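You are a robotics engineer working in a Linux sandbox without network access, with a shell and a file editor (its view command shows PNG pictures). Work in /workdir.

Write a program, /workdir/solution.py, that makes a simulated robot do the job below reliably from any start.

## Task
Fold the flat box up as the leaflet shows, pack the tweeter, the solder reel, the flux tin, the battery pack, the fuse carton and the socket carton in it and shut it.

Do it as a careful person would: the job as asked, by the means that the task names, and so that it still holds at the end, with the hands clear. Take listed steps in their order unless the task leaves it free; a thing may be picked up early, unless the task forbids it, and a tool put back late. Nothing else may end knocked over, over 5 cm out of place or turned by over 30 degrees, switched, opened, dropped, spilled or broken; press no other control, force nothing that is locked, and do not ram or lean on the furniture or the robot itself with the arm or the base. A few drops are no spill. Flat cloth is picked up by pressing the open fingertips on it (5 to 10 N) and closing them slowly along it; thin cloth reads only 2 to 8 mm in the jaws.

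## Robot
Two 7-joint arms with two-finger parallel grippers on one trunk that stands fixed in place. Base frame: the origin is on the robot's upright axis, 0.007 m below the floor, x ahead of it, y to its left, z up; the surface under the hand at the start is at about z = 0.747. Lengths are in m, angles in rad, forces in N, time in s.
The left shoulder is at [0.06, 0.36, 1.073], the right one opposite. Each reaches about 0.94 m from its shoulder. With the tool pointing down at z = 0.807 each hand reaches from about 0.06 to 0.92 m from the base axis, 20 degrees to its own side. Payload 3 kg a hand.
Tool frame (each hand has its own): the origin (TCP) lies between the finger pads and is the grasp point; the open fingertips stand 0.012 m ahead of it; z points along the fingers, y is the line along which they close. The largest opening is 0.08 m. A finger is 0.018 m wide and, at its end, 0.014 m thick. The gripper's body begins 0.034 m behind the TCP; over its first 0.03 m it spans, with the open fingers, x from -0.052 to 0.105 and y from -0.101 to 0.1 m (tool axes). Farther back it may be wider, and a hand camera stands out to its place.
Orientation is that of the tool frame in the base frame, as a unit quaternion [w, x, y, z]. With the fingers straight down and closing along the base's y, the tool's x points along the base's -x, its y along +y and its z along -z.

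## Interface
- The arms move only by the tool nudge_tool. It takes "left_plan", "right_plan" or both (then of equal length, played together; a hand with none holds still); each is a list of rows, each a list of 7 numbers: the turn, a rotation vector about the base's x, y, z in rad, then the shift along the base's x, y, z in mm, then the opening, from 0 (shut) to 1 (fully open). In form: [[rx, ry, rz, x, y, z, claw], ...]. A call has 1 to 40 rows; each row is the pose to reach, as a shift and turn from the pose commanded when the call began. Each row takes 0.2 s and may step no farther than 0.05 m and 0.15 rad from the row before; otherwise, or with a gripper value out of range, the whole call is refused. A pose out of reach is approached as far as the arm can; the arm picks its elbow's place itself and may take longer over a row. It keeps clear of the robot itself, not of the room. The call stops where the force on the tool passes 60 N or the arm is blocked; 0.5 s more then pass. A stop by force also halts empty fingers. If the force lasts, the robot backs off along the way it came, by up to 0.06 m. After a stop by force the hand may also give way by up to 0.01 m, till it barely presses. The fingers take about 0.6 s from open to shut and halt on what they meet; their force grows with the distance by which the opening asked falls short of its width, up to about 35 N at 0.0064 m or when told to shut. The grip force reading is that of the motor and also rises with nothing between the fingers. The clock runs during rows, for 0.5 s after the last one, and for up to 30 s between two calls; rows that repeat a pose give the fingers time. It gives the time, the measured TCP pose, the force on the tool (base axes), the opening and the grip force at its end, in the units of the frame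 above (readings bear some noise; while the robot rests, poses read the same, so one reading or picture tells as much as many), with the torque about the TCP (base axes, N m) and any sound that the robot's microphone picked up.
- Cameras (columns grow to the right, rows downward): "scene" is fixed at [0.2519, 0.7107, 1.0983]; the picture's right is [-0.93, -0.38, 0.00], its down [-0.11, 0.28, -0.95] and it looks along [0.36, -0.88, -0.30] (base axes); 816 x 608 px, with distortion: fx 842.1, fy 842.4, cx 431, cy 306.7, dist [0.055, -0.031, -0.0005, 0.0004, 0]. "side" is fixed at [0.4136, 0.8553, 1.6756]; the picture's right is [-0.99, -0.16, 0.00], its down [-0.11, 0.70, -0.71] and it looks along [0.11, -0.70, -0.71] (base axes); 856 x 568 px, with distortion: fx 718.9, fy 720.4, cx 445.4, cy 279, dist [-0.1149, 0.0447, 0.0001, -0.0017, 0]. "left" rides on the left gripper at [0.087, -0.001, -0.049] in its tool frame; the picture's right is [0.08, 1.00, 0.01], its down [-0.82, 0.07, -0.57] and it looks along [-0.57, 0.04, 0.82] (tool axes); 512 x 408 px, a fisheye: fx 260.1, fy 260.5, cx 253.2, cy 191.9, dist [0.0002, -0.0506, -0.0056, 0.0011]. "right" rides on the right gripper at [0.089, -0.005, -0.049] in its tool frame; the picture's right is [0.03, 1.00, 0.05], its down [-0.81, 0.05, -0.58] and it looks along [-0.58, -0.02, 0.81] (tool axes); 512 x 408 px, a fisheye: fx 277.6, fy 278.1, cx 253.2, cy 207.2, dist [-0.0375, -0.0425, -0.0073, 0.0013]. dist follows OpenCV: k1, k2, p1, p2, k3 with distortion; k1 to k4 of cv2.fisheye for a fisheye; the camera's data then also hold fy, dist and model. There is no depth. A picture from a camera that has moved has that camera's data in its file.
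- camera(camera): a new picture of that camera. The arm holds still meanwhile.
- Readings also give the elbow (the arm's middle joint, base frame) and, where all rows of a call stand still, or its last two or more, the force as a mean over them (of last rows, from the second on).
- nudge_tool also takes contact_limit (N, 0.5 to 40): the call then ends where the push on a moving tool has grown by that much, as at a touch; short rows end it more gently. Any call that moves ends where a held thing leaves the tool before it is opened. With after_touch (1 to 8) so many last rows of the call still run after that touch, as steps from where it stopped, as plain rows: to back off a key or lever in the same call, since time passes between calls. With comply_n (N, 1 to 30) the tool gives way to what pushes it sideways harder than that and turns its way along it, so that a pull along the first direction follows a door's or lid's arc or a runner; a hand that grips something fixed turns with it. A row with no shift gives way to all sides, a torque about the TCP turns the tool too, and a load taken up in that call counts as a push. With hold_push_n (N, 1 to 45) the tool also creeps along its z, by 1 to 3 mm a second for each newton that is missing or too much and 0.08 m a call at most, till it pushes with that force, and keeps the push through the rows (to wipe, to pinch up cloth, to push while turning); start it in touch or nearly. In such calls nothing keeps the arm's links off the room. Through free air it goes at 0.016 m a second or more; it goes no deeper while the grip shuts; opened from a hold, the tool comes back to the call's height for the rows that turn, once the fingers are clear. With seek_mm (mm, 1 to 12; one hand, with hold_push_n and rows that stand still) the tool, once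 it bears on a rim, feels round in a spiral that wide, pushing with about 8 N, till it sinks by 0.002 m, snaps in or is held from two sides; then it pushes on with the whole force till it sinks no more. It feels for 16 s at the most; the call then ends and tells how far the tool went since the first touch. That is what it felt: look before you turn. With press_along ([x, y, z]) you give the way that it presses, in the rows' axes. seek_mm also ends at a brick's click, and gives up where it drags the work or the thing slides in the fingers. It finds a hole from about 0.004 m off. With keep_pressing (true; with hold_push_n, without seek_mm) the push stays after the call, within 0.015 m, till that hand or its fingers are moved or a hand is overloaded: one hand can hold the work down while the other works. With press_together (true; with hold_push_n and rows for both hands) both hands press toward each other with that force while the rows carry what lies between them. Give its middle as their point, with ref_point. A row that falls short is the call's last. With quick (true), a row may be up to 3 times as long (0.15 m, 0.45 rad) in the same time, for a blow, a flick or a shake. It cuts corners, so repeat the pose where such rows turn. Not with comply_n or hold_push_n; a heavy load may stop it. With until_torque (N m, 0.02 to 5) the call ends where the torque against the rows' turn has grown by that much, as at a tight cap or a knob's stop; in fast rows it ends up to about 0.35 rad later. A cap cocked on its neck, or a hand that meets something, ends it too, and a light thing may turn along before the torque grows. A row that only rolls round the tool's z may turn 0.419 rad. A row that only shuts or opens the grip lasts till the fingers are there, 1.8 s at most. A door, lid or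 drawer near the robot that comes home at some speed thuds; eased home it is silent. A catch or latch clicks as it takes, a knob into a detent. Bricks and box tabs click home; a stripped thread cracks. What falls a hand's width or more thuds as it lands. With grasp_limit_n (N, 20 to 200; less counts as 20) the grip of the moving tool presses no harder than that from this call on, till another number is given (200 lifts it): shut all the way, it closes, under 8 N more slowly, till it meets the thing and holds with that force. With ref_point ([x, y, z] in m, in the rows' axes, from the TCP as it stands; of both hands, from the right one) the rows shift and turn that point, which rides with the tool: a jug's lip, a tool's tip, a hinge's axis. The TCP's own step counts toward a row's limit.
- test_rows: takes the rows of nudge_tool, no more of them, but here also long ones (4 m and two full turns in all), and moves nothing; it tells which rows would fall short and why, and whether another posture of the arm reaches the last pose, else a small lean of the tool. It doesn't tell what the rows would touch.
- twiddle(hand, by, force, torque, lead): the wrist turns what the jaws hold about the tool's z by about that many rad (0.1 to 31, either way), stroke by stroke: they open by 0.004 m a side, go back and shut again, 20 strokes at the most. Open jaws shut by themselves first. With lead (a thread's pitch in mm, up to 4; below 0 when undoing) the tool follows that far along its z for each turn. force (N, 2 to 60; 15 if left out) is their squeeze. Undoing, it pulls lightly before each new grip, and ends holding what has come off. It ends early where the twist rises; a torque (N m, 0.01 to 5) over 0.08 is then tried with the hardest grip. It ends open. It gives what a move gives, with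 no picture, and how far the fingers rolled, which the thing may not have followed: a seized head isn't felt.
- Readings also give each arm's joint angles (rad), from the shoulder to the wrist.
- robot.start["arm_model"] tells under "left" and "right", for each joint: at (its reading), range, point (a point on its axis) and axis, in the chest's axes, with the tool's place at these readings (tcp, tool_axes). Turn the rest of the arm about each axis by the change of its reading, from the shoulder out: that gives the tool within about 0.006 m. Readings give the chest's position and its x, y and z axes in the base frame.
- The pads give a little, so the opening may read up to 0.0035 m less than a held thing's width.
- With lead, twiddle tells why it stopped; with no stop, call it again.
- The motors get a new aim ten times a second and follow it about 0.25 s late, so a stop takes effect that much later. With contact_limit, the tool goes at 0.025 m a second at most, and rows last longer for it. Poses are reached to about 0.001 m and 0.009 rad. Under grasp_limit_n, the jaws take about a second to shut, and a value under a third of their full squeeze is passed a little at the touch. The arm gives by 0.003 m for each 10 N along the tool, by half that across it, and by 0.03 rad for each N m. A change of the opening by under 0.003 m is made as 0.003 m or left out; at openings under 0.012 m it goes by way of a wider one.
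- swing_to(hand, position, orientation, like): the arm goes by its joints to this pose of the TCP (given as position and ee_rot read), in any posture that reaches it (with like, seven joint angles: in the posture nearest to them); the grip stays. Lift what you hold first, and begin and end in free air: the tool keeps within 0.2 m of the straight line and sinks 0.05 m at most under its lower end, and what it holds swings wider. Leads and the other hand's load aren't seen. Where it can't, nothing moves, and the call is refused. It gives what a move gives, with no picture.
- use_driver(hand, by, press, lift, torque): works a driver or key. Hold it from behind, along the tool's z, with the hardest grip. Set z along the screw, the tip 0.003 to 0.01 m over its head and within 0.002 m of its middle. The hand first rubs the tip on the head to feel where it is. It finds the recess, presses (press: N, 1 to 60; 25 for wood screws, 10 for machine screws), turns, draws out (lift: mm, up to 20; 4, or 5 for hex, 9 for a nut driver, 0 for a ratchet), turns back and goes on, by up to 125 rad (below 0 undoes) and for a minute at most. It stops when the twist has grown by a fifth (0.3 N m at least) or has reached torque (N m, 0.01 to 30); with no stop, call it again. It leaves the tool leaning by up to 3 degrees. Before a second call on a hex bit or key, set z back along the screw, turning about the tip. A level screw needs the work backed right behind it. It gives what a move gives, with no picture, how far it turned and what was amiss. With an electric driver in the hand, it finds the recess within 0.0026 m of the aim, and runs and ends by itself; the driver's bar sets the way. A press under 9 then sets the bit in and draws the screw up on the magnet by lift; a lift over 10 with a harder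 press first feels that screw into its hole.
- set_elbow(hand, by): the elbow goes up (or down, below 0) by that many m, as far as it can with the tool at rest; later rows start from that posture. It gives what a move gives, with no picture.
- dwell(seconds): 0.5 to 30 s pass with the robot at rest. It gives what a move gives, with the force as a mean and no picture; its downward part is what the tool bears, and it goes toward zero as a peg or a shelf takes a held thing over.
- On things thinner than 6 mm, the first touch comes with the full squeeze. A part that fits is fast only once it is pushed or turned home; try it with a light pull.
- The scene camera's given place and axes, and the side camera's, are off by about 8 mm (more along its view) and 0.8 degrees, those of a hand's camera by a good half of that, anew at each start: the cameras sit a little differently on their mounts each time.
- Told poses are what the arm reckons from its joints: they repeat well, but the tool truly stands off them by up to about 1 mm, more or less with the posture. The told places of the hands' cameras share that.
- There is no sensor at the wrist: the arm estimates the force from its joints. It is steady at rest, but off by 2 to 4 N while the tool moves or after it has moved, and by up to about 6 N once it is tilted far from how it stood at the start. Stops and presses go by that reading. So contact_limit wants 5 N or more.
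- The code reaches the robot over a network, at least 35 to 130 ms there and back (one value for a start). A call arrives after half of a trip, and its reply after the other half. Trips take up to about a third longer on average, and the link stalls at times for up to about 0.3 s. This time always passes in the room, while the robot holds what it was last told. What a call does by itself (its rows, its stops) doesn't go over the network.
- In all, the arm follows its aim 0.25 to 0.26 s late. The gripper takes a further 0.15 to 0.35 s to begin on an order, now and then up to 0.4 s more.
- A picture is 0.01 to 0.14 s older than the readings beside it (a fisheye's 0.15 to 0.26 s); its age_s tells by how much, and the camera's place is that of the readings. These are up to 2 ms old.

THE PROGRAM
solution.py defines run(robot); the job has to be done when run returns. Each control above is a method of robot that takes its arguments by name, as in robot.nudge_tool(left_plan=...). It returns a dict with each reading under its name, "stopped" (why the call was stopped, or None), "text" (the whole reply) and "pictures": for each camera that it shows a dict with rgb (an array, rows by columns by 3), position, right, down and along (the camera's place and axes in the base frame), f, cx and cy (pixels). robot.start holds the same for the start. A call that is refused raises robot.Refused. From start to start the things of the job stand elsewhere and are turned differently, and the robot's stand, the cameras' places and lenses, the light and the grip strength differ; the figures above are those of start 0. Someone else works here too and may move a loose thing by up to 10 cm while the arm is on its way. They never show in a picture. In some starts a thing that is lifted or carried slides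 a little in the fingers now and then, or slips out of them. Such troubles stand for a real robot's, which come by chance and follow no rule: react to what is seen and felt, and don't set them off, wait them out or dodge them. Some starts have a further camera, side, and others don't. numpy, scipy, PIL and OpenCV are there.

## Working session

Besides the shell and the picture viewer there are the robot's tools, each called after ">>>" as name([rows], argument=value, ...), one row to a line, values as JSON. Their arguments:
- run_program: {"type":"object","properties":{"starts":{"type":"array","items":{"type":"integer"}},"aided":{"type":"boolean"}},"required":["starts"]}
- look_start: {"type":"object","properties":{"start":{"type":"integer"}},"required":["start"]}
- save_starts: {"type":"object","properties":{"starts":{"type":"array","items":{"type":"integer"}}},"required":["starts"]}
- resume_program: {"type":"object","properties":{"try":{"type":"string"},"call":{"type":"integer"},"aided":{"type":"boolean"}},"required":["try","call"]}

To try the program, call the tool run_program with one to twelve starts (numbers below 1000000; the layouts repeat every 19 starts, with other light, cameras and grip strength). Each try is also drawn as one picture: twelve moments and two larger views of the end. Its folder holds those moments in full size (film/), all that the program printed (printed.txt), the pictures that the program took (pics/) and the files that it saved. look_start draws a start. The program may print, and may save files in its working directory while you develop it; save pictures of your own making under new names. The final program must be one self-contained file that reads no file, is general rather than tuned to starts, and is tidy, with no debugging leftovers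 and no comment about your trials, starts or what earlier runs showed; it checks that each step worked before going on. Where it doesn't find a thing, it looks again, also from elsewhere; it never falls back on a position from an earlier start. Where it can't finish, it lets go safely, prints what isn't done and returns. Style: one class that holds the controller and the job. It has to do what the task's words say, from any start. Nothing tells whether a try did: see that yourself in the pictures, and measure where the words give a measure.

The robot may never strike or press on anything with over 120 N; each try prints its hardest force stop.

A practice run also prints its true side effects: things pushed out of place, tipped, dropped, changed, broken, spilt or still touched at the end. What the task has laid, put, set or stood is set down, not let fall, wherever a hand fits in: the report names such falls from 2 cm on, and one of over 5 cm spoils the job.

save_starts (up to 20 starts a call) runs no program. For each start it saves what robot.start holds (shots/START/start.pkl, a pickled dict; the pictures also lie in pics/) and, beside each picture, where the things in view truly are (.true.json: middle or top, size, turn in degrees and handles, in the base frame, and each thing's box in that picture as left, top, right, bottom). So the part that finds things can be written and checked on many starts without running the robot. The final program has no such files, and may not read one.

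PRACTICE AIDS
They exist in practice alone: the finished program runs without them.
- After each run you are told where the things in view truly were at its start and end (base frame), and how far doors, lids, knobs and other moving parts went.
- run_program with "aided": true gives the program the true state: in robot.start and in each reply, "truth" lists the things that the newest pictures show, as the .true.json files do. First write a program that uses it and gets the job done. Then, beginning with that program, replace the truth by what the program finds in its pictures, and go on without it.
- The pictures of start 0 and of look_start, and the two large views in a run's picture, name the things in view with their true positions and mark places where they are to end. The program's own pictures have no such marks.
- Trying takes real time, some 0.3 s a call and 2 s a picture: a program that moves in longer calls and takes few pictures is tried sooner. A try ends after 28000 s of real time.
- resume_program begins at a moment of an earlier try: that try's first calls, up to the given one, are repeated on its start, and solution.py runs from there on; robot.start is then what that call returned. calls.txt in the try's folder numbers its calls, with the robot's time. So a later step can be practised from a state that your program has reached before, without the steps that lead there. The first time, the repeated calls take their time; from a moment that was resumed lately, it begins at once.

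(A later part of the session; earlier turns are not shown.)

View /tmp/m1.png

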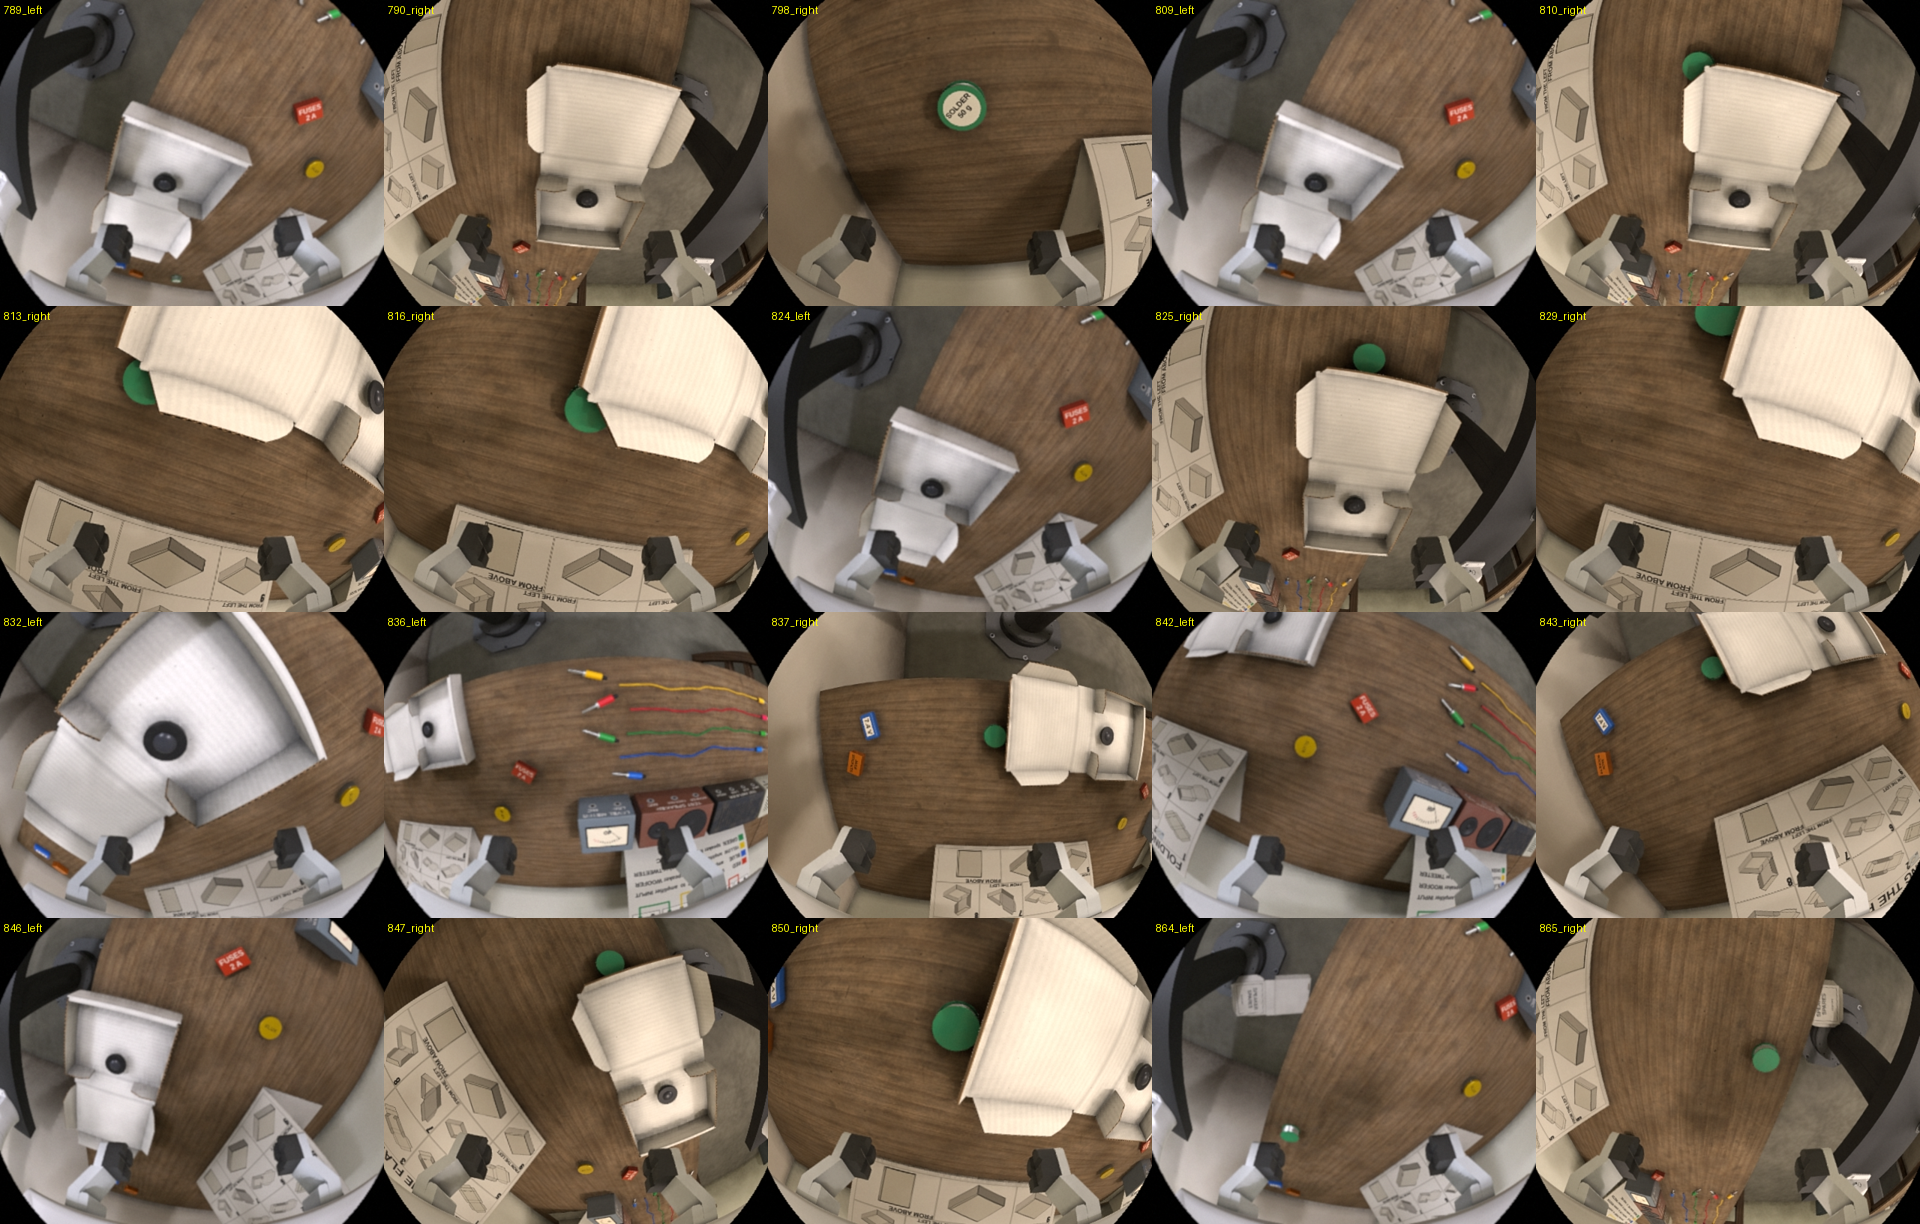

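```bash
cd /workdir && sed -n 465,760p solution.py
```

```text
SHOULDERS = {'left': np.array([60, 360, 0]), 'right': np.array([60, -360, 0])}
ELBOW_Y = {'left': 480, 'right': -340}

# sway and twist of a finger whose corners take turns to bite an edge and to raise it
WALK = [(0, 10), (10, 10), (10, 0), (10, -10), (-10, -10), (-10, 0), (-10, 10), (0, 10)]


def facing(heading, lean_x=0, lean_y=0):
    """Tool axes with the fingers down: where the camera's side heads, and how the hand leans toward x and y."""
    return turn(Y, lean_x) @ turn(X, -lean_y) @ turn(Z, heading) @ np.diag([1.0, -1, -1])


def pose_to_base(frame, pose):
    tip, tool, gap = pose
    axes = axes_of(frame)
    return to_base(frame, tip), axes @ tool * [1, np.linalg.det(axes), 1], gap


def shifted(pose, by):
    return pose[0] + by, *pose[1:]


def raised(pose, by):
    return shifted(pose, by * Z)


def opened(pose, gap):
    return *pose[:2], gap


def turn_between(a, b):
    return Rotation.from_matrix(b[1] @ a[1].T).as_rotvec()


def blend(a, b, share):
    return a[0] + (b[0] - a[0]) * share, turn(turn_between(a, b), np.degrees(share)) @ a[1], a[2] + (b[2] - a[2]) * share


def tcp_of(pose):
    return pose[0] - TIP * pose[1][:, 2]


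def elbow_drift(a, b):
    """How far the right elbow may swing out while its hand goes from one pose to another."""
    x, y, z = b[0] - a[0] - WRIST * (b[1] - a[1])[:, 2]
    return np.linalg.norm([.2 * x, .9 * min(y, 0), .4 * z]) + 35 * np.linalg.norm(turn_between(a, b))


def pusher(heading, through=(0, 0, 0), finger=1, usual_sway=0):
    """Poses that set one finger's back against the box, by its distance out from a point and its height."""
    upright = facing(heading)
    along, inward = upright[:, 0], finger * upright[:, 1]

    def pose(out, z, gap=WIDE, lean=0, sway=usual_sway, twist=0):
        tool = turn(np.cross(along, inward), twist) @ turn(np.cross(Z, inward), lean) @ turn(np.cross(along, Z), sway) @ upright
        return through - out * inward + z * Z - finger * (FINGER + gap / 2) * tool[:, 1], tool, gap

    return pose


def on_face(crease, radius, angle):
    """Distance out and height of a point on the outer face of a panel that is folded by this angle."""
    return crease + radius * cosd(angle) + CARD / 2 * sind(angle), radius * sind(angle) + CARD / 2 * (1 - cosd(angle))


def on_lid(back, lid, along, inside):
    """y and z of a point that rides on the lid."""
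    slope = back + lid
    return (81.5 + 45 * cosd(back) + along * cosd(slope) - inside * sind(slope),
            CARD / 2 + 45 * sind(back) + along * sind(slope) + inside * cosd(slope))


def on_front_wall(tilt=0):
    """A grip on the front wall that tilts the box over its front edge."""
    return -83 * Y + turn(X, tilt) @ [0, 5, 22], turn(X, tilt) @ facing(0), 0


def pushing(y, z, lean, x=0):
    """The fingertips push along y at this place, while the hand leans away."""
    tool = facing(90 * np.sign(lean), 0, lean)
    return np.array([x, y, z]) + 9 * tool[:, 0], tool, WIDE


def at_lid_end(slope, length, depth):
    """A finger bears the lid's end at this slope. It must not drag downward, which would bend the lid and not the back wall."""
    lid, slant = np.interp(slope, (0, 60, 117), (0, 24, 35)), min(18, 90 - slope)
    y, z = on_lid(slope - lid, lid, length, -CARD / 2)
    return pushing(y - 3 - depth * sind(slant), max(z - depth * cosd(slant), 10), 18, -100)


def at_near_wing(out, back, lid):
    """A finger's back holds the near wing in."""
    tool = turn(Z, -20) @ facing(-90, np.interp(back + lid, (100, 150), (25, 16)))
    return np.array([out, *on_lid(back, lid, 122, 20)]) - max(back + lid - 95, 0) / 4 * Y - tool @ [9, FINGER + WIDE / 2, 0], tool, WIDE


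def astride_far_wing(out, back, lid, along=122, lean=0):
    """One pad holds the far wing in, while the other fingertip bears on the lid."""
    rise, slant = min(90, 180 - back - lid), 15
    across = np.array([cosd(slant), sind(slant) * sind(rise), sind(slant) * cosd(rise)])
    down = unit(across * across[2] - Z)
    tool = turn(X, min(back + lid - 90, 0) - lean) @ np.column_stack([np.cross(across, down), across, down])
    bearing = np.array([WIDE * cosd(slant) - out, *on_lid(back, lid, along, -CARD / 2)])
    return bearing + tool @ [9, -WIDE / 2, 0], tool, WIDE


def astride_back_wall(lid, y=83):
    """One fingertip backs the box at this place, while the other holds the lid down at this bend."""
    tool = facing(0, 0, 25)
    bearing = y + WIDE * tool[1, 1]
    return np.array([0, bearing, 48 + (81.5 - bearing) * cosd(lid) / sind(lid)]) - WIDE / 2 * tool[:, 1], tool, WIDE


def room(obstacles, pose):
    """How far the hand stays from the obstacles, which are given by points on their tops."""
    tip, tool, gap = pose
    near = obstacles[(apart(obstacles, tip) < 180) & (obstacles[:, 2] > tip[2] - .5)]
    points = (np.concatenate([np.minimum(near, [np.inf, np.inf, tip[2] + up]) for up in (15, 55, 130)]) - tip) @ tool
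    points[:, 1] = abs(points[:, 1])
    blocks = [((-9, gap / 2, -46), (9, gap / 2 + FINGER, 0)), ((-10, gap / 2, -46), (10, gap / 2 + 28, -28)),
              ((-32, 0, -300), (32, 101, -46)), ((-55, 0, -300), (114, 35, -46))]
    beyond = np.array([np.maximum(low - points, points - high) for low, high in blocks])
    return np.min(np.linalg.norm(beyond.clip(0), axis=2) + beyond.max(2).clip(None, 0), initial=99)


def arm_points(model, joints):
    """Three points that ride on the tool, and the elbow, for these joint angles."""
    points = np.array(model['tcp']) + np.eye(3) / 5
    for k in range(6, -1, -1):
        pivot = np.array(model['point'][k])
        points = (np.array([*points, *[pivot] * (k == 3)]) - pivot) @ turn(model['axis'][k], np.degrees(joints[k] - model['at'][k])).T + pivot
    return 1000 * points


def from_shoulder(hand, points):
    """How far these points lie from a shoulder, seen from above, and the heading back to it."""
    x, y, _ = np.moveaxis(SHOULDERS[hand] - points[..., :3], -1, 0)
    return np.hypot(x, y), np.degrees(np.arctan2(y, x))


def rim_of(frame, size):
    """Points round the top of a part, which is a disc where its length and width agree."""
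    ring = RING if size[0] == size[1] else RING / abs(RING).max(1, keepdims=True)
    return to_base(frame, (ring / 2 + Z) * size)


# half width, least y and greatest y of the room that box and fingers need on the bench, and the hands above it
MOVING_ZONES = [(145, -180, 322), (15, -234, 376)]
FOLDING_ZONES = MOVING_ZONES + [(200, -50, 50), (190, 170, 270), (47, 300, 380)], [(272, -70, 70), (260, 150, 290), (60, -330, 470)]
SHUTTING_ZONES = [(150, -90, 330)], [(200, -150, 420)]


def within(zones, frame, points, margin):
    x, y, _ = np.moveaxis(to_frame(frame, points), -1, 0)
    return np.any([np.hypot(np.maximum(abs(x) - half, 0), y - np.clip(y, low, high)) < margin
                   for half, low, high in zones], axis=0)


# the angles between which creases come to rest
UPRIGHT = dict.fromkeys(('side+', 'side-'), (68, 100))
LATCHED = dict.fromkeys(('front', 'top', 'inner', 'side+', 'side-', 'front ear+', 'front ear-'), (80, 100))
# how the lid may be found once it has been raised
LID_STATES = [{'back': back, 'lid': lid, 'flap': max(lid, 66), 'wing+': wing, 'wing-': wing}
              for back, lid, wing in ((8, 45, 50), (40, 12, 55), (50, 60, 45), (84, 70, 87), (90, 90, 87))]

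ATTEMPTS = 7
IN_REACH = np.array([600, 0, 740, 180.0])  # the middle of the region that is searched for the blank
TIGHT_BENCH = np.array([300, -500, 740, 180.0])  # till the bench is seen, the wall at its end is taken to be close
ROUGH_SIZE = np.array([56, 56, 23])  # holds any part, however it is turned
# where each part is to lie in the box, and the heading that keeps the fingers clear of the ears there
SLOTS = {'tweeter': (0, 42, 0), 'solder reel': (-50, 40, -35), 'flux tin': (50, 40, 35),
         'battery pack': (2, -22, 0), 'fuse carton': (58, -22, 0), 'socket carton': (-57, -22, 0)}


class Job:
    """Folds the box, packs it and shuts it. Lengths are in mm and angles in degrees.

    In the box's frame, y points to the lid and x to the robot. The fore hand is the one at the front wall,
    the aft hand the one at the lid. A step that goes wrong raises RuntimeError.
    """

    def __init__(self, robot):
        self.robot, self.reply, self.arms = robot, robot.start, robot.start['arm_model']
        self.aim = {hand: self.measured(hand) for hand in HANDS}
        self.clicks, self.proud, self.loose = 0, np.inf, tuple(PARTS)
        self.made = self.hindered = False
        self.seats = {hand: np.zeros(6) for hand in HANDS}
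        self.whites = {hand: np.ones(3) for hand in HANDS}
        self.fore, self.aft = HANDS
        self.box, self.bench = IN_REACH.copy(), TIGHT_BENCH
        self.station = self.wood = self.heights = None
        self.angles = dict.fromkeys(PANELS, 0.0)
        self.views, self.balked, self.outcomes, self.parts = [], [], [], {}
        self.vantages = cycle((0, 60, 120))

    # ------------------------------------------------------------ controller

    def measured(self, hand):
        w, *xyz = self.reply[hand + '_ee_rot']
        tool = Rotation.from_quat([*xyz, w]).as_matrix()
        return 1000 * np.array(self.reply[hand + '_position']) + TIP * tool[:, 2], tool, 1000 * self.reply[hand + '_finger_gap']

    def move(self, ways, step=40, **options):
        """Takes the hands, in time with each other, through their poses in the base frame; step is a row's length."""
        rows, last, self.views = [], self.aim, []
        for k in range(max(map(len, ways.values()))):
            goal = {hand: way[min(k, len(way) - 1)] for hand, way in ways.items()}
            count = max(max(np.linalg.norm(goal[hand][0] - last[hand][0]) / step,
                            np.linalg.norm(turn_between(last[hand], goal[hand])) / .145) for hand in ways)
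            rows += [{hand: blend(last[hand], goal[hand], share) for hand in ways}
                     for share in np.linspace(0, 1, int(count - 1e-6) + 2)[1:]]
            last = goal
        while rows:
            count = self.safe_count(rows[:40])
            part, rows = rows[:count], rows[count:]
            plans = {hand + '_plan': [np.r_[turn_between(self.aim[hand], row[hand]), tcp_of(row[hand]) - tcp_of(self.aim[hand]),
                                            np.clip(row[hand][2] / WIDE, 0, 1)].tolist() for row in part] for hand in ways}
            self.reply = self.robot.nudge_tool(**plans, **options)
            self.aim.update(part[-1])
            self.clicks += sum(line.count('click') for line in self.reply['text'].splitlines() if line.startswith('heard'))
            if self.reply['stopped'] or 'out of reach' in self.reply['text']:
                self.aim = {hand: opened(self.measured(hand), self.aim[hand][2]) for hand in HANDS}
                raise RuntimeError(self.reply['stopped'] or 'out of reach')

    def work(self, ways, step=40, **options):
        """As move, with the poses in the box's frame."""
        self.move({hand: [pose_to_base(self.box, pose) for pose in way] for hand, way in ways.items()}, step, **options)

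    def off_wall(self, elbow):
        return -to_frame(self.bench, elbow)[1]

    def elbow_room(self):
        return self.off_wall(1000 * np.array(self.reply['right_elbow']))

    def safe_count(self, rows):
        """How many of these rows can be played before the right elbow, which drifts as its hand moves, may near the wall."""
        drifts = np.maximum.accumulate([elbow_drift(self.aim['right'], row.get('right', self.aim['right'])) for row in rows])
        if drifts[-1] > max(self.elbow_room() - 140, 5) and self.elbow_room() < 175:
            self.tuck_elbow('right', .05)
        return max(1, np.sum(drifts <= max(self.elbow_room() - 140, 5)))

    def lower(self, poses):
        """Lowers the hands to their poses, feeling for anything in the way."""
        self.move({hand: [raised(pose, 28)] for hand, pose in poses.items()}, 11)
        self.move({hand: [pose] for hand, pose in poses.items()}, 5, contact_limit=12)

    def hover(self, poses):
        """Brings the hands over their poses, clear of the work."""
        self.move({hand: [raised(pose, self.box[2] + 95 - pose[0][2])] for hand, pose in poses.items()})
        for hand in poses:
            self.tuck_elbow(hand)

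    def come_down(self, poses):
        """Brings the hands from above to these poses in the box's frame."""
        poses = {hand: pose_to_base(self.box, pose) for hand, pose in poses.items()}
        self.hover(poses)
        self.hindered = True
        self.lower(poses)
        self.hindered = False

    def rise(self):
        """Lets go and lifts both hands straight up, clear of the work."""
        self.move({hand: [raised(opened(pose, min(self.measured(hand)[2] + 10, WIDE)), by)
                          for by in (0, 0, 0, max(self.box[2] + 110 - pose[0][2], 0))]
                   for hand, pose in self.aim.items()}, 12, grasp_limit_n=200)

    def part_hands(self, *shifts):
        """Frees what is clamped between the fore hand and the aft hand."""
        self.move({hand: [shifted(self.aim[hand], by)] for hand, by in zip((self.fore, self.aft), shifts)}, 8)

    def spread(self, hand):
        self.move({hand: [opened(self.aim[hand], WIDE)] * 6})

    def tuck_elbow(self, hand, tolerance=.3):
        """In free air, brings an elbow back to where it keeps off the other arm and the wall; in stages, lest the hand stray."""
        def misfit(angles):
            *points, elbow = arm_points(self.arms[hand], angles)
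            return np.r_[(points - held).ravel(), (angles - plain)[:5:2],
                         (elbow[1] - ELBOW_Y[hand]) / 100, min(self.off_wall(elbow) - 200, 0) / 30]

        joints = np.array(self.reply[hand + '_joint angles'])
        held, plain = arm_points(self.arms[hand], joints)[:3], np.array([.2, .4, .1, 2.2, 0, .6, joints[6]])
        goal = least_squares(misfit, plain, ftol=1e-3).x
        *xyz, w = Rotation.from_matrix(self.aim[hand][1]).as_quat().tolist()
        for like in np.linspace(joints, goal, int((abs(goal - joints).max() - tolerance) / .45 + 2))[1:]:
            self.reply = self.robot.swing_to(hand=hand, position=(tcp_of(self.aim[hand]) / 1000).tolist(),
                                             orientation=[w, *xyz], like=like.tolist())

    def load(self):
        """How hard the hands bear down."""
        return sum(self.reply[hand + '_contact_force'][2] for hand in HANDS)

    def wait(self, seconds):
        self.reply = self.robot.dwell(seconds=seconds)

    def achieve(self, task, step, *arguments):
```

```bash
cd /workdir && sed -n 760,1126p solution.py
```

```text
    def achieve(self, task, step, *arguments):
        """Repeats a step, which looks before it acts, till it finds that nothing is left for it to do."""
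        for _ in range(ATTEMPTS):
            try:
                if step(*arguments):
                    return
            except (RuntimeError, ValueError, cv2.error, self.robot.Refused) as setback:
                print(f'Setback in {task}: {setback}')
                self.back_off()
        raise TimeoutError(task)

    def back_off(self):
        with suppress(RuntimeError, self.robot.Refused):
            self.rise()
        for hand in HANDS:
            with suppress(self.robot.Refused):
                self.tuck_elbow(hand)

    def look_from(self, poses):
        self.move({hand: [pose] * 3 for hand, pose in poses.items()})
        views = []
        for hand in poses:
            pose = self.measured(hand)
            picture = self.robot.camera(camera=hand)['pictures'][hand]
            views.append({**make_view(picture, tcp_of(pose), *pose[1:], self.seats[hand]), 'white': self.whites[hand]})
        for hand in poses:
            self.tuck_elbow(hand)
        return views

    # ------------------------------------------------------------ finding things

    def look_around(self, ahead=0):
        views = []
        for x, ys, z, heading, tilt in ((450, (400, -300), 1070, 0, 15), (600, (270, -270), 1050, 25, 20), (520, (170, -170), 1020, -65, 5)):
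            views += self.look_from({hand: (np.array([x + ahead, y, z]), turn(Z, np.sign(y) * heading) @ facing(180, tilt), WIDE)
                                     for hand, y in zip(HANDS, ys)})
        return views

    def gauge_height(self):
        """Feels for the blank's top with both hands."""
        heights = []
        poses = {self.fore: (np.array([0, -115, 14]), facing(0), 0), self.aft: (np.array([-60, 200, 14]), facing(0), 0)}
        self.come_down(poses)
        for depth in range(3, 34, 3):
            self.work({hand: [raised(pose, -depth)] for hand, pose in poses.items()})
            for hand in list(poses):
                if self.measured(hand)[0][2] > self.aim[hand][0][2] + 2.5:
                    heights.append(self.measured(hand)[0][2] - CARD)
                    del poses[hand]
            if not poses:
                self.box[2] = np.mean(heights)
                return self.rise()
        raise RuntimeError('the blank was not felt')

    def survey(self):
        """Finds the blank, which also serves to calibrate the cameras, charts the bench and finds the parts."""
        views = self.look_around(next(self.vantages))
        self.box = find_box(views[2:], IN_REACH, self.angles, (220, 300), np.arange(-90, 270, 6))
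        self.box = fit_box(views, self.box, self.angles, calibrate=True)[0]
        if agreement(views, self.box, self.angles) < .75:
            raise RuntimeError('the flat box was not found')
        self.fore, self.aft = HANDS if cosd(self.box[3]) < 0 else HANDS[::-1]
        self.gauge_height()
        self.box = fit_box(views, self.box, self.angles, calibrate=True, level=False, reaches=(6, 4, 3))[0]
        card = to_base(self.box, lattice(np.linspace(-80, 80, 9), np.linspace(-160, 260, 20), [CARD])[:, :, 0])
        for k, hand in enumerate(HANDS):
            self.whites[hand][:] = np.nanmedian([sample(view['rgb'], project(view, card)) for view in views[k::2]], axis=(0, 1, 2))
        self.wood, self.bench, self.heights = chart_bench(views, self.box)
        self.spot_parts(views)
        self.sight_all()
        self.station = self.work_place()
        return True

    def spot_parts(self, views, ruled_out=()):
        """Notes the rough places of the parts that are not known exactly."""
        free = (morph(self.heights >= TALL, cv2.MORPH_DILATE, 9) == 0) & (to_frame(self.bench, CELLS)[..., 0] < -10)
        free &= (CELLS[..., 0] < 960) & (abs(CELLS[..., 1]) < 620)
        for place in ruled_out:
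            free &= apart(CELLS, place) > 30
        for name, place in find_parts(views, self.wood, free, self.box[2]).items():
            if name not in self.parts or self.parts[name][1] is ROUGH_SIZE:
                self.parts[name] = np.r_[place, 180], ROUGH_SIZE

    def inspect(self):
        """Looks at the box from both ends; if it is not there, all over the bench."""
        self.views = self.views or self.look_from(
            {self.fore: pose_to_base(self.box, ((min(20, self.box[0] - 495), -140, 220), facing(-60), WIDE)),
             self.aft: pose_to_base(self.box, ((-45, 240, 240), facing(95), WIDE))})
        if not (self.locate(self.views, 0) or self.locate(self.views, 128)):
            self.locate(self.look_around(), 320)
            raise RuntimeError('the box is not where it was')

    def locate(self, views, span):
        """Updates the box's place, searching within this span, and how far the fold at hand has got."""
        shapes = [{**self.angles, **outcome} for outcome in [{}, *self.outcomes]]
        loose = sorted(set(['lid'] * bool(self.angles['lid'])).union(*self.outcomes))
        frames = [find_box(views, self.box, shape, (span, span), np.arange(-48, 49, 6)) if span else self.box for shape in shapes]
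        for _ in range(2):
            frame, angles = max((fit_box(views, *guess, loose) for guess in zip(frames, shapes)), key=lambda fit: support(views, *fit).sum())
            frames = [frame] * len(shapes)
        if agreement(views, frame, angles) > (.5 if span else .75):
            self.box, self.angles = frame, angles
            return True

    def close_up(self, hand, place):
        """Looks down on this place from close by, with the other hand out of the way."""
        def over(point):
            reach, home = from_shoulder(hand, point)
            x, y, _ = to_frame(self.bench, SHOULDERS[hand] - turn(Z, home)[:, 0] * np.clip(reach + 20, 300, 785))
            return to_base(self.bench, [x, min(y, -135), 130]), facing(home), WIDE

        other = HANDS[hand == 'left']
        self.move({other: [(SHOULDERS[other] * .95 + [380, 0, self.box[2] + 250], facing(180), WIDE)], hand: [over(self.aim[hand][0])]})
        return self.look_from({hand: over(place)})[0]

    def refit(self, view, name, span):
        """Updates a part's frame and size, if it shows in this picture within the span of where it was."""
        others = [place for other, (place, _) in self.parts.items() if other != name]
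        found = fit_part(view, name, self.parts[name][0], self.wood, others, span)
        if found:
            self.parts[name] = found
        return bool(found)

    def sight(self, name):
        """Finds a part exactly, and its neighbours: where it was, else in the box, else anywhere. Returns the hand that is over it.

        Two views have to agree on its place, which they do not for a likeness of it that stands higher.
        """
        tried, guesses = [], [self.box]
        for k in range(10):
            if name not in self.parts and guesses:
                self.parts[name] = guesses.pop(), ROUGH_SIZE
            if name not in self.parts:
                self.spot_parts(self.look_around(k % 3 * 60), tried)
            if name not in self.parts:
                continue
            place, size = self.parts[name]
            hand = HANDS[int(place[1] < 0)]
            view = self.close_up(hand, place)
            tried.append(place)
            if not self.refit(view, name, 135):
                del self.parts[name]
                continue
            self.heights[(apart(CELLS, place) < 48) & (self.heights < TALL)] = 0
            if apart(self.parts[name][0], place) < (25 if size is ROUGH_SIZE else 10):
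                for other, (at, _) in self.parts.items():
                    if other != name and apart(at, place) < 110:
                        self.refit(view, other, 55)
                return hand
        raise RuntimeError(f'the {name} was not found')

    def sight_all(self):
        for name in self.loose:
            self.achieve(f'finding the {name}', self.sight, name)
        self.hindered = False

    def take(self, hand, name):
        """Grips a part where there is most room. Returns whether that grip is fit for packing."""
        place, size = self.parts[name]
        breadth = np.median(size)  # a part on its side is hard to tell from one that lies flat
        reach, home = from_shoulder(hand, place)
        stretch = np.interp(reach, (255, 300, 790, 830, 862), (-14, 0, 0, 11, 24))
        tip, obstacles, grips = place[:3] + 6 * Z, self.obstacles(name), []
        for by, slack in product(range(0, 360, 10 if size[0] == size[1] else 90), (22, 12)):
            swivel, width = abs((place[3] + by - home + 180) % 360 - 180), size[0] if by % 180 else breadth
            for lean in [stretch / cosd(swivel)] * bool(swivel < 50) if stretch else (0, -15, 15) * bool(swivel < 110):
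                heading, short = turn(Z, place[3] + by), np.interp(lean, (24, 28), (0, 11))
                grip, fit = (tip + short * heading[:, 0], heading @ facing(0, min(lean, 24)), width + slack), not lean and width <= breadth
                balked = sum(np.linalg.norm(tip - other[0]) < 15 and np.linalg.norm(turn_between(grip, other) * [3, 3, 1]) < .6
                             for other in self.balked)
                merit = min(room(obstacles, grip), 12) + slack / 5 - swivel / 50 - abs(lean) / 9 + 7 * fit - 15 * balked
                grips.append((merit, width, grip, fit))
        _, width, grip, fit = max(grips, key=lambda entry: entry[0])
        self.balked.append(grip)
        self.hover({hand: grip})
        self.lower({hand: grip})
        self.balked.pop()
        if 'carton' in name:
            self.close_gently(hand, width)
        else:
            self.move({hand: [opened(grip, 0)] * 3}, grasp_limit_n=20)
        if not min(size) - 8 < self.measured(hand)[2] < width + 6:
            raise RuntimeError(f'the {name} was missed')
        return fit

    def close_gently(self, hand, width):
        """Closes the jaws to less than a millimetre under a carton's true width; beyond that they would crush it.

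        They only move by whole millimetres, so each try starts from an opening whose fraction quick orders have changed.
        """
        pose, widest, stalls = self.aim[hand], width + 4.5, 0
        while widest > 15 and stalls < 60:
            wider = opened(raised(pose, 1.5), np.clip(pose[2], widest + 11, widest + 17))
            with suppress(RuntimeError):
                self.move({hand: [wider, opened(pose, widest + 4)] * 5}, grasp_limit_n=200)
            self.wait(.7)
            gap = self.measured(hand)[2]
            gap -= np.floor(gap - widest + .48 + stalls / 100)
            self.move({hand: [opened(pose, gap)] * 3 + [opened(raised(pose, 3), gap)] * 2})
            if self.reply[hand + '_gripper_force'] > .75:
                return
            gap = max(gap, self.measured(hand)[2])
            widest, stalls = (gap, 0) if gap < widest else (widest, stalls + 1)
        raise RuntimeError('the carton was missed')

    def carry(self, hand, name, goal):
        """Takes the held part just over what lies between and sets it down, or back where it was if the goal is taken."""
        obstacles = self.obstacles(name)
        obstacles[obstacles[:, 2] >= self.box[2] + TALL, 2] = self.box[2] + 70
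        for end in (opened(goal, self.aim[hand][2]), self.aim[hand]):
            way = [blend(self.aim[hand], end, share) for share in np.linspace(0, 1, int(np.linalg.norm(end[0] - self.aim[hand][0]) / 25) + 2)]
            distances = apart(obstacles, np.array([[tip] for tip, _, _ in way]))
            levels = np.max(obstacles[:, 2] - .5 * np.maximum(distances - 55, 0), axis=1, initial=self.box[2] + 12) + 23
            way = [raised(pose, level - pose[0][2]) for pose, level in zip(way, levels)]
            try:
                self.move({hand: way[:1]}, 15)
                self.move({hand: way[1:]})
                self.lower({hand: end})
                break
            except RuntimeError as stop:
                print(f'Carrying the {name}: {stop}')
                if 'left the tool' in str(stop) or np.linalg.norm(self.aim[hand][0] - end[0]) < 10:
                    break
                self.balked.append(end)
        self.parts[name] = np.r_[self.aim[hand][0][:2], self.box[2], 180], ROUGH_SIZE
        free = opened(self.aim[hand], self.measured(hand)[2] + 12)
        self.move({hand: [free] * 3 + [raised(free, 25)]}, 7, grasp_limit_n=200)
        self.move({hand: [raised(free, 90)]}, 20)

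    def clear_away(self, name):
        def harmless():
            return name in self.parts and not self.in_the_way(self.parts[name][0][:3], 34)

        if not harmless():
            hand = self.sight(name)
            if not harmless():
                self.take(hand, name)
                self.set_aside(hand, name)
                self.sight(name)
        return harmless()

    def obstacles(self, but):
        """Points on top of all that stands on the bench, but for one part."""
        return np.concatenate([(CELLS + np.multiply.outer(self.box[2] + self.heights, Z))[self.heights > 0],
                               to_base(self.box, folded(self.angles)[0] + CARD / 2 * Z),
                               *[rim_of(*part) for name, part in self.parts.items() if name != but]])

    # ------------------------------------------------------------ making room

    def clutter(self, frame, low, high):
        return within(low, frame, CELLS[self.heights > 0], 10).sum() + 5 * within(high, frame, CELLS[self.heights >= TALL], 1).sum()

    def work_place(self):
        """The frame in which both arms reach all round the blank: square to the bench, near its front edge.

        The depths on offer keep the near panels' edges well off the bench's edge, on which a fingertip would catch.
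        """
        def frame(depth, y):
            edge = self.bench[0] - (y - self.bench[1]) * sind(self.bench[3]) / cosd(self.bench[3])
            return np.array([edge + depth, y, self.box[2], self.box[3] + (self.bench[3] - self.box[3] + 90) % 180 - 90])

        def cost(place):
            reach = from_shoulder('right', to_base(place, [[-175, 0, 0], [-165, 214, 0]]))[0].max()
            return (abs(place[0] - 520) + abs(place[1] - (30 if self.fore == 'left' else -80)) + 4 * max(reach - 772, 0)
                    + self.clutter(place, *FOLDING_ZONES))

        return min((frame(depth, y) for depth in (190, 175, 160, 112, 100, 88) for y in range(-150, 111, 10)), key=cost)

    def in_the_way(self, points, margin):
        zones = MOVING_ZONES if self.off_station() else FOLDING_ZONES[0]
        swept = [within(zones, frame, points, margin) for frame in np.linspace(self.box, self.station, 12)]
        return within(FOLDING_ZONES[0], self.station, points, margin) | np.any(swept, axis=0)

    def off_station(self):
        return (abs(self.box - self.station) > [25, 40, 9, 9]).any()

    def make_room(self):
        """Moves the loose parts out of the way. If a hand has met something, it first looks whether they have been moved."""
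        self.inspect()
        if self.hindered:
            self.sight_all()
        for name in self.loose:
            self.achieve(f'moving the {name} aside', self.clear_away, name)

    def set_aside(self, hand, name):
        """Sets the held part down on the nearest bare wood that is out of the way and leaves room to grip it."""
        taken = np.zeros(self.heights.shape, bool)
        cells = np.int32(np.round((self.obstacles(name) - CELLS[0, 0])[:, :2] / CELL))
        taken[tuple(np.clip(cells, 0, np.array(taken.shape) - 1).T)] = True
        reach, home = from_shoulder(hand, CELLS)
        spare = np.min([CELL * ndimage.distance_transform_edt(~taken) - 62,
                        CELL * ndimage.distance_transform_edt(self.heights < TALL) - 130,
                        -to_frame(self.bench, CELLS)[..., 0] - 55, 760 - reach, reach - 330], axis=0)
        tip, tool, _ = self.aim[hand]
        cost = apart(CELLS, tip) - 30 * np.minimum(spare, 0) + 1e4 * self.in_the_way(CELLS, 44)
        cost += sum(500 * (apart(CELLS, other[0]) < 60) for other in self.balked)
        best = np.unravel_index(cost.argmin(), cost.shape)
        pitch = np.degrees(np.arcsin(tool[2, 0]))
        self.carry(hand, name, (CELLS[best] + tip[2] * Z, turn(Z, home[best]) @ facing(0, -pitch), 0))

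    def slide_box(self):
        """Slides the box to its station: by the front wall once that stands, before that between a finger at each end."""
        def beside(off, up=0):
            return {hand: pusher(0, finger=np.sign(y))(abs(y) + off, up + max(1, .6 + 9 * abs(sind(sways[hand]))), NARROW, 4, sways[hand])
                    for hand, y in ends.items()}

        self.make_room()
        self.inspect()
        if (abs(self.box - self.station) < [8, 15, 9, 3]).all():
            return True
        if self.clicks:
            hold = {self.fore: on_front_wall()}
            self.grip_front_wall()
        else:
            ends = {self.fore: -177, self.aft: 319}
            sways = {hand: np.interp(from_shoulder(hand, to_base(self.box, y * Y))[0], (280, 400, 700), (16, 0, -10)) for hand, y in ends.items()}
            hold = beside(-2.5)
            self.come_down(beside(8, 4))
            self.work({hand: [beside(8)[hand], hold[hand]] for hand in HANDS}, 4)
        frames = np.linspace(self.box, self.station, 21)
        try:
            self.move({hand: [pose_to_base(frame, pose) for frame in frames] for hand, pose in hold.items()}, 10, contact_limit=40)
            self.box = frames[-1]
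        finally:
            if self.aft in hold:
                self.part_hands(*np.outer([15, -15], unit(self.aim[self.fore][0] - self.aim[self.aft][0])))
        self.rise()

    def move_back(self):
        """Moves the packed box to where a hand has room to lean toward the robot."""
        self.station = min((self.station + [by, 0, 0, 0] for by in (0, *range(20, 130, 10))),
                           key=lambda place: abs(place[0] - 560) + self.clutter(place, *SHUTTING_ZONES))
        return self.slide_box()

    # ------------------------------------------------------------ folding

    def pin(self, hand, pose, force=20):
        """Holds the box down, with fingertips that touch it in this pose."""
        self.come_down({hand: raised(pose, 5)})
        unloaded = self.reply[hand + '_contact_force'][2]
        self.work({hand: [raised(pose, -9)]}, 4)
        missing = force + unloaded - self.reply[hand + '_contact_force'][2]
        if missing > 3:
            self.work({hand: [raised(pose, -9 - min(missing / 1.7, 8))]}, 4)

    def expect(self, spans):
        """Notes the shapes that a fold toward these spans may leave."""
        self.outcomes = [{name: (1 - share) * self.angles[name] + share * np.mean(span) for name, span in spans.items()} for share in (.5, .8, 1)]

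    def crease(self, spans, fold, *arguments):
        """Makes a fold, till its creases are seen to rest within these spans."""
        self.inspect()
        made, self.made = self.made, False
        if made and all(low < self.angles[name] < high for name, (low, high) in spans.items()):
            self.outcomes = []
            return True
        self.keep_station()
        self.expect(spans)
        fold(*arguments)
        self.made = True

    def keep_station(self):
        self.make_room()
        self.inspect()
        if self.off_station():
            self.achieve('moving the box within reach', self.slide_box)
```

```bash
cd /workdir && sed -n 1296,1493p solution.py; sed -n 1,114p solution.py
```

```text
    def fold_back(self):
        """Raises the back wall. The box is tilted for a moment, for a finger to get under the flat lid's end."""
        arc = [at_lid_end(slope, 192.5, 31 - slope / 8) for slope in range(27, 118, 9)]
        self.grip_front_wall()
        self.come_down({self.aft: pushing(330, 57, 18, -100)})
        self.work({self.fore: [on_front_wall(tilt) for tilt in range(0, 15, 2)]})
        self.work({self.aft: [pushing(295, 57, 18, -100)]}, 10)
        self.work({self.fore: [on_front_wall(tilt) for tilt in range(14, -1, -2)] + [raised(on_front_wall(), -4)]})
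        self.work({self.aft: arc}, 12)
        self.work({self.aft: arc[:1:-1] + [raised(arc[2], 100)]}, 20)
        self.rise()

    def lay_out_lid(self):
        """Lays the lid on the bench again, for its wings and flap."""
        push = pusher(0, -45 * X)
        arc = [push(radius * cosd(angle) - 25.5, CARD + radius * sind(angle)) for angle, radius in (
            (80, 212), (65, 208), (50, 200), (35, 192), (20, 190), (8, 190), (2, 190))]
        self.work({self.aft: [push(10, 255)]})
        self.pin_front_wall(0)
        self.work({self.aft: arc}, 20)
        self.work({self.aft: [push(164.5, 1)]}, 4)
        self.wait(4)
        self.work({self.aft: arc[-2:2:-1]}, 20)
        self.rise()

    def fold_flap(self):
        """Folds the lid's flap only so far that it will spring against the front wall, and so hold the lid shut."""
        push, hold = pusher(0, -35 * X), (np.array([-10, 150, CARD + 2]), facing(-90, 0, -12), WIDE)
        self.work({self.aft: [push(327, 120, NARROW)]})
        self.tuck_elbow(self.aft)
        self.pin(self.fore, hold)
        self.raise_edge(self.aft, push, 279.6, 39.4)
        self.spread(self.aft)
        arc = [push(*on_face(279.6, 31, angle)) for angle in (70, 90, 110, 125)]
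        self.work({self.aft: [push(292, 22), *arc]}, 4)
        self.work({self.fore: [raised(hold, 20), ((-10, 120, 90), *hold[1:]), ((0, -40, 90), *hold[1:])]}, 15)
        self.work({self.aft: arc[::-1] + [push(305, 35), push(305, 80)]}, 8)

    # ------------------------------------------------------------ packing and shutting

    def stowed(self, name):
        """Whether a part was last seen on the box's floor, clear of the other parts and of the slots yet to be filled."""
        places = {part: to_frame(self.box, place[:3])[:2] for part, (place, _) in self.parts.items()}
        inside = {part: place for part, place in places.items() if (abs(place) < [85, 66]).all()}
        return name in inside and all(np.linalg.norm(inside[name] - inside.get(other, SLOTS[other][:2])) > (33 if other in inside else 43)
                                      for other in PARTS if other != name)

    def stow(self, name):
        if not self.stowed(name):
            self.inspect()
        hand = self.sight(name)
        if self.stowed(name):
            return True
        self.made = True
        if self.take(hand, name):
            x, y, heading = SLOTS[name]
            z = self.aim[hand][0][2] - self.box[2] + CARD
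            self.carry(hand, name, pose_to_base(self.box, ((x, y, z), facing(heading), 0)))
        else:
            self.set_aside(hand, name)

    def pack(self):
        """Packs the parts that are not seen in the box."""
        view, self.made = self.close_up(self.fore, to_base(self.box, 20 * X)), False
        missing = [name for name in PARTS if not (self.stowed(name) and self.refit(view, name, 55) and self.stowed(name))]
        for name in missing:
            self.achieve(f'packing the {name}', self.stow, name)
        self.loose = ()
        return not self.made

    def shut(self):
        """Lowers the lid, with its wings and then its flap tucked in, till it lies level and neither the parts nor the flap show."""
        self.inspect()
        level = self.angles['back'] + self.angles['lid'] > 172 and agreement(self.views, self.box, self.angles) > .82
        view, = self.look_from({self.fore: pose_to_base(self.box, ((0, -20, 245), facing(-60), WIDE))})
        floor = to_base(self.box, lattice(np.arange(-80, 81, 4), np.arange(0, 61, 4), [18])[:, :, 0])
        if np.mean(np.ptp(np.nan_to_num(colours(view, floor)), axis=2) > .15) > .02 or self.angles['back'] < 60:
            self.proud = np.inf
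            self.keep_station()
            self.set_back()
            self.tuck_wings()
            self.shift_hold()
        elif level and self.proud < 2 and not flap_shows(view, self.box):
            return True
        else:
            self.work({self.fore: [pushing(-160, 160, -20)]})
            self.come_down({self.aft: astride_back_wall(66, 100)})
        self.tuck_flap()

    def set_back(self):
        """Bends the back wall upright, so that the lid springs back only half way."""
        arc = [at_lid_end(slope, 154.6, 17 - slope / 24) for slope in range(0, 118, 9)]
        self.grip_front_wall()
        self.come_down({self.aft: pushing(315, 10, 18, -100)})
        self.work({self.fore: [raised(on_front_wall(), -4)]})
        self.outcomes = LID_STATES
        self.work({self.aft: arc}, 12)
        self.wait(4)
        self.work({self.aft: arc[:4:-1]}, 20)

    def tuck_wings(self):
        """Swings the lid down with both wings held in, till they lie between the side walls.

        They are clamped where the lid rests, and led so far forward that the back wall stands even if the box slides along.
        """
        def both(*bends):
            return {hand: [shifted(pose(85, *bend), np.interp(sum(bend), (95, 118), (0, -24)) * Y) for bend in bends]
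                    for hand, pose in ((self.fore, at_near_wing), (self.aft, astride_far_wing))}

        def clamping():
            return np.subtract(self.reply[self.fore + '_contact_force'], self.reply[self.aft + '_contact_force']) @ axes_of(self.box)[:, 0]

        rest, free = (44, max(12, self.angles['lid'] - 3)), opened(on_front_wall(), 30)
        swing = [bend for bend in ((55, 20), (66, 29), (76, 34), (82, 36)) if sum(bend) > sum(rest)] + [(92, 38)]
        self.work({self.aft: [astride_far_wing(122, 38, 10, 135), astride_far_wing(122, *rest)]}, 12)
        self.work({self.fore: [free] * 4 + [raised(free, 50), ((0, -150, 110), facing(-90), WIDE)]}, 20, grasp_limit_n=200)
        self.tuck_elbow(self.fore)
        self.work({self.fore: [((150, -100, 120), facing(-100, 15), WIDE), at_near_wing(135, 66, 29), at_near_wing(128, *rest)]})
        try:
            slack = clamping()
            self.work(both(rest), 4)
            if clamping() < slack + 5:
                raise RuntimeError('the wings were missed')
            self.work(both(*swing), 8)
            for bend in np.linspace((92, 41), (90, 64), 9):
                if self.load() < 18:
                    self.work(both(bend), 4)
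        finally:
            self.part_hands(axes_of(self.box) @ [45, 0, 0], axes_of(self.box) @ [-15, 0, 8])
        self.box = np.r_[to_base(self.box, -23 * Y), self.box[3]]

    def shift_hold(self):
        """The fore hand holds the lid down while the aft hand goes round to the back wall; sliding there, it would drag the box."""
        near, far = shifted(at_near_wing(75, 90, 64), [0, 9, 34]), raised(astride_far_wing(100, 90, 64, lean=20), 8)
        self.work({self.fore: [shifted(near, [50, 0, 22]), raised(near, 22), near], self.aft: [far]}, 8)
        self.work({self.aft: [shifted(far, [0, 60, 30]), raised(astride_back_wall(66, 115), 40), astride_back_wall(66, 100)]}, 10)
        self.work({self.fore: [shifted(near, [20, -20, 25]), ((40, -150, 135), facing(-90), WIDE)]}, 20)

    def tuck_flap(self):
        """Squares the box between the hands, guides the flap in behind the front wall, and presses the lid home.

        A lid that has been pressed down before does not spring up again, so its flap is scooped up over the wall.
        """
        if np.isfinite(self.proud):
            lean, approach = -15, [pushing(y, 24, -15) for y in (-130, -108)]
            guide = [pushing(y, z, lean) for y, z in ((-85, 38), (-85, 55), (-63, 55))]
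        else:
            lean, approach = -35, [pushing(y, 39, -30) for y in (-125, -84)]
            guide = [pushing(-120, 45, -30)] + [pushing(y, z, lean) for y, z in ((-120, 88), (-92, 82), (-64, 65))]
        self.work({self.fore: [pushing(-150, 135, -20)]})
        self.tuck_elbow(self.fore)
        self.work({self.fore: [pushing(-145, 80, -30), *approach]}, 8)
        self.work({self.aft: [astride_back_wall(70)]}, 5)
        self.work({self.fore: guide}, 6)
        for lid, y in ((81, -65), (85, -72)):
            self.work({self.aft: [astride_back_wall(lid)], self.fore: [pushing(y, 61, lean)]}, 4)
        self.work({self.fore: [pushing(-100, 65, lean), pushing(-215, 110, -1)]}, 20)
        self.work({self.aft: [astride_back_wall(93)]}, 4)
        self.wait(4)
        self.proud = self.measured(self.aft)[0][2] - self.box[2] - astride_back_wall(90)[0][2]
        self.work({self.aft: [astride_back_wall(85), astride_back_wall(80, 100)]}, 4)
        self.rise()

    # ------------------------------------------------------------ the job

    def steps(self):
        return [('finding the box', self.survey),
                ('moving the box within reach', self.slide_box),
                ('folding the near side', self.crease, {'side+': (33, 70)}, self.fold_side, 1, 0, 96.5, 45.5),
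                ('folding the far side', self.crease, {'side-': (33, 70)}, self.fold_side, -1, 0, 96.5, 45.5),
                ('setting the sides upright', self.stand_sides),
                ('folding the near front ear', self.fold_ear, 'front ear+', 138),
                ('folding the far front ear', self.fold_ear, 'front ear-', 138),
                ('locking the front wall', self.lock_front),
                ('folding the near back ear', self.fold_ear, 'back ear+', 157),
                ('folding the far back ear', self.fold_ear, 'back ear-', 157),
                ('raising the back wall', self.crease, {'back': (25, 70), 'lid': (-10, 45)}, self.fold_back),
                ('laying out the lid', self.crease, {'back': (-10, 16), 'lid': (-6, 22)}, self.lay_out_lid),
                ('folding the near wing', self.crease, {'wing+': (40, 72)}, self.fold_side, 1, 220, 92, 38),
                ('folding the far wing', self.crease, {'wing-': (40, 72)}, self.fold_side, -1, 220, 92, 38),
                ('folding the flap', self.crease, {'flap': (40, 100)}, self.fold_flap),
                ('packing the parts', self.pack),
                ('moving the box back', self.move_back),
                ('shutting the lid', self.shut)]

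    def run(self):
        steps = self.steps()
        for k, step in enumerate(steps):
            try:
                self.achieve(*step)
            except TimeoutError as failure:
                self.back_off()
                return print(f'Gave up {failure}. Not done:', ', '.join(task for task, *_ in steps[k:]))
        print('The box is folded, packed and shut.')


def run(robot):
    Job(robot).run()
"""Folds a flat mailer box as its leaflet shows, packs six parts in it and shuts it."""
from contextlib import suppress
from itertools import cycle, product

import cv2
import numpy as np
from scipy import ndimage
from scipy.optimize import least_squares, linear_sum_assignment
from scipy.spatial.transform import Rotation

X, Y, Z = np.eye(3)
HANDS = ('left', 'right')


# ---------------------------------------------------------------- geometry

def sind(a):
    return np.sin(np.radians(a))


def cosd(a):
    return np.cos(np.radians(a))


def unit(v):
    return v / (np.linalg.norm(v, axis=-1, keepdims=True) + 1e-9)


def apart(a, b):
    """The distance between places, seen from above."""
    return np.linalg.norm(a[..., :2] - b[..., :2], axis=-1)


def turn(axis, degrees=1.0):
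    return cv2.Rodrigues(np.asarray(axis, float) * np.radians(degrees))[0]


def axes_of(frame):
    """A frame is (x, y, z, yaw). It is mirrored where need be, so that its x always points to the robot."""
    return turn(Z, frame[3]) * [1 if cosd(frame[3]) < 0 else -1, 1, 1]


def to_base(frame, points):
    return np.asarray(points, float) @ axes_of(frame).T + frame[:3]


def to_frame(frame, points):
    return (np.asarray(points, float) - frame[:3]) @ axes_of(frame)


def lattice(*axes):
    return np.stack(np.meshgrid(*axes, indexing='ij'), -1)


# ---------------------------------------------------------------- the box

def cutting_plan():
    """Each panel's parent and outline in the flat blank; its crease joins the first and last corner."""
    def band(*half):
        return np.array([*half, *[(-x, y) for x, y in half[::-1]]])

    plan = {'floor': (None, band((96.5, -81.5), (96.5, 81.5))),
            'front': ('floor', band((97.5, -81.5), (97.5, -126.5))),
            'top': ('front', band((94, -126.5), (94, -133.6))),
            'inner': ('top', band((94, -133.6), (92, -177), (70, -177), (70, -179.5), (37, -179.5), (37, -177))),
            'back': ('floor', band((96.5, 81.5), (96.5, 126.5))),
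            'lid': ('back', band((93, 126.5), (93, 279.6))),
            'flap': ('lid', band((88.5, 279.6), (76.5, 319)))}
    for s, tag in ((1, '+'), (-1, '-')):
        for name, parent, corners in (
                ('side', 'floor', [(96.5, -78.4), (142, -78.4), (142, 78.4), (96.5, 78.4)]),
                ('front ear', 'side' + tag, [(99.5, -78.4), (99.5, -137.5), (129.5, -137.5), (140.5, -117), (140.5, -78.4)]),
                ('back ear', 'side' + tag, [(99.5, 78.4), (99.5, 132), (129.5, 132), (140.5, 112), (140.5, 78.4)]),
                ('wing', 'lid', [(92, 133), (106, 140), (118, 152), (126, 165), (130, 177), (130, 261.5), (92, 275)])):
            plan[name + tag] = (parent, np.array(corners) * [s, 1])
    return plan


PANELS = cutting_plan()
CARD = 3.0


def edge_marks(corners, spacing=6.0):
    """Points along a panel's outline, in its middle plane, with their outward directions."""
    sense = np.sign(cv2.contourArea(np.float32(corners), oriented=True))
    points, outward = [], []
    for a, b in zip(corners, np.roll(corners, -1, 0)):
        n = int(np.ceil(np.linalg.norm(b - a) / spacing))
        points += [[*(a + (b - a) * (k + .5) / n), CARD / 2] for k in range(n)]
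        outward += [sense * np.cross([*unit(b - a), 0], Z)] * n
    return np.array(points), np.array(outward)


MARKS = {name: edge_marks(corners) for name, (_, corners) in PANELS.items()}
OWNER = np.concatenate([[name] * len(points) for name, (points, _) in MARKS.items()])
CREASES = {name: (np.array([*c[0], CARD / 2]), np.sign(cv2.contourArea(np.float32(c), oriented=True))
                  * np.array([*unit(c[0] - c[-1]), 0])) for name, (_, c) in PANELS.items()}


def folded(angles):
    """The edge marks of the box with these crease angles: places, outward directions, face normals."""
    placed, marks = {None: (np.eye(3), np.zeros(3))}, []
    for name, (parent, _) in PANELS.items():
        R, t = placed[parent]
        pivot, axis = CREASES[name]
        fold = turn(axis, angles.get(name, 0))
        R, t = placed[name] = R @ fold, t + R @ (pivot - fold @ pivot)
        points, outward = MARKS[name]
        marks.append([points @ R.T + t, outward @ R.T, np.tile(R[:, 2], (len(points), 1))])
    return np.concatenate(marks, axis=1)


# ---------------------------------------------------------------- pictures
```

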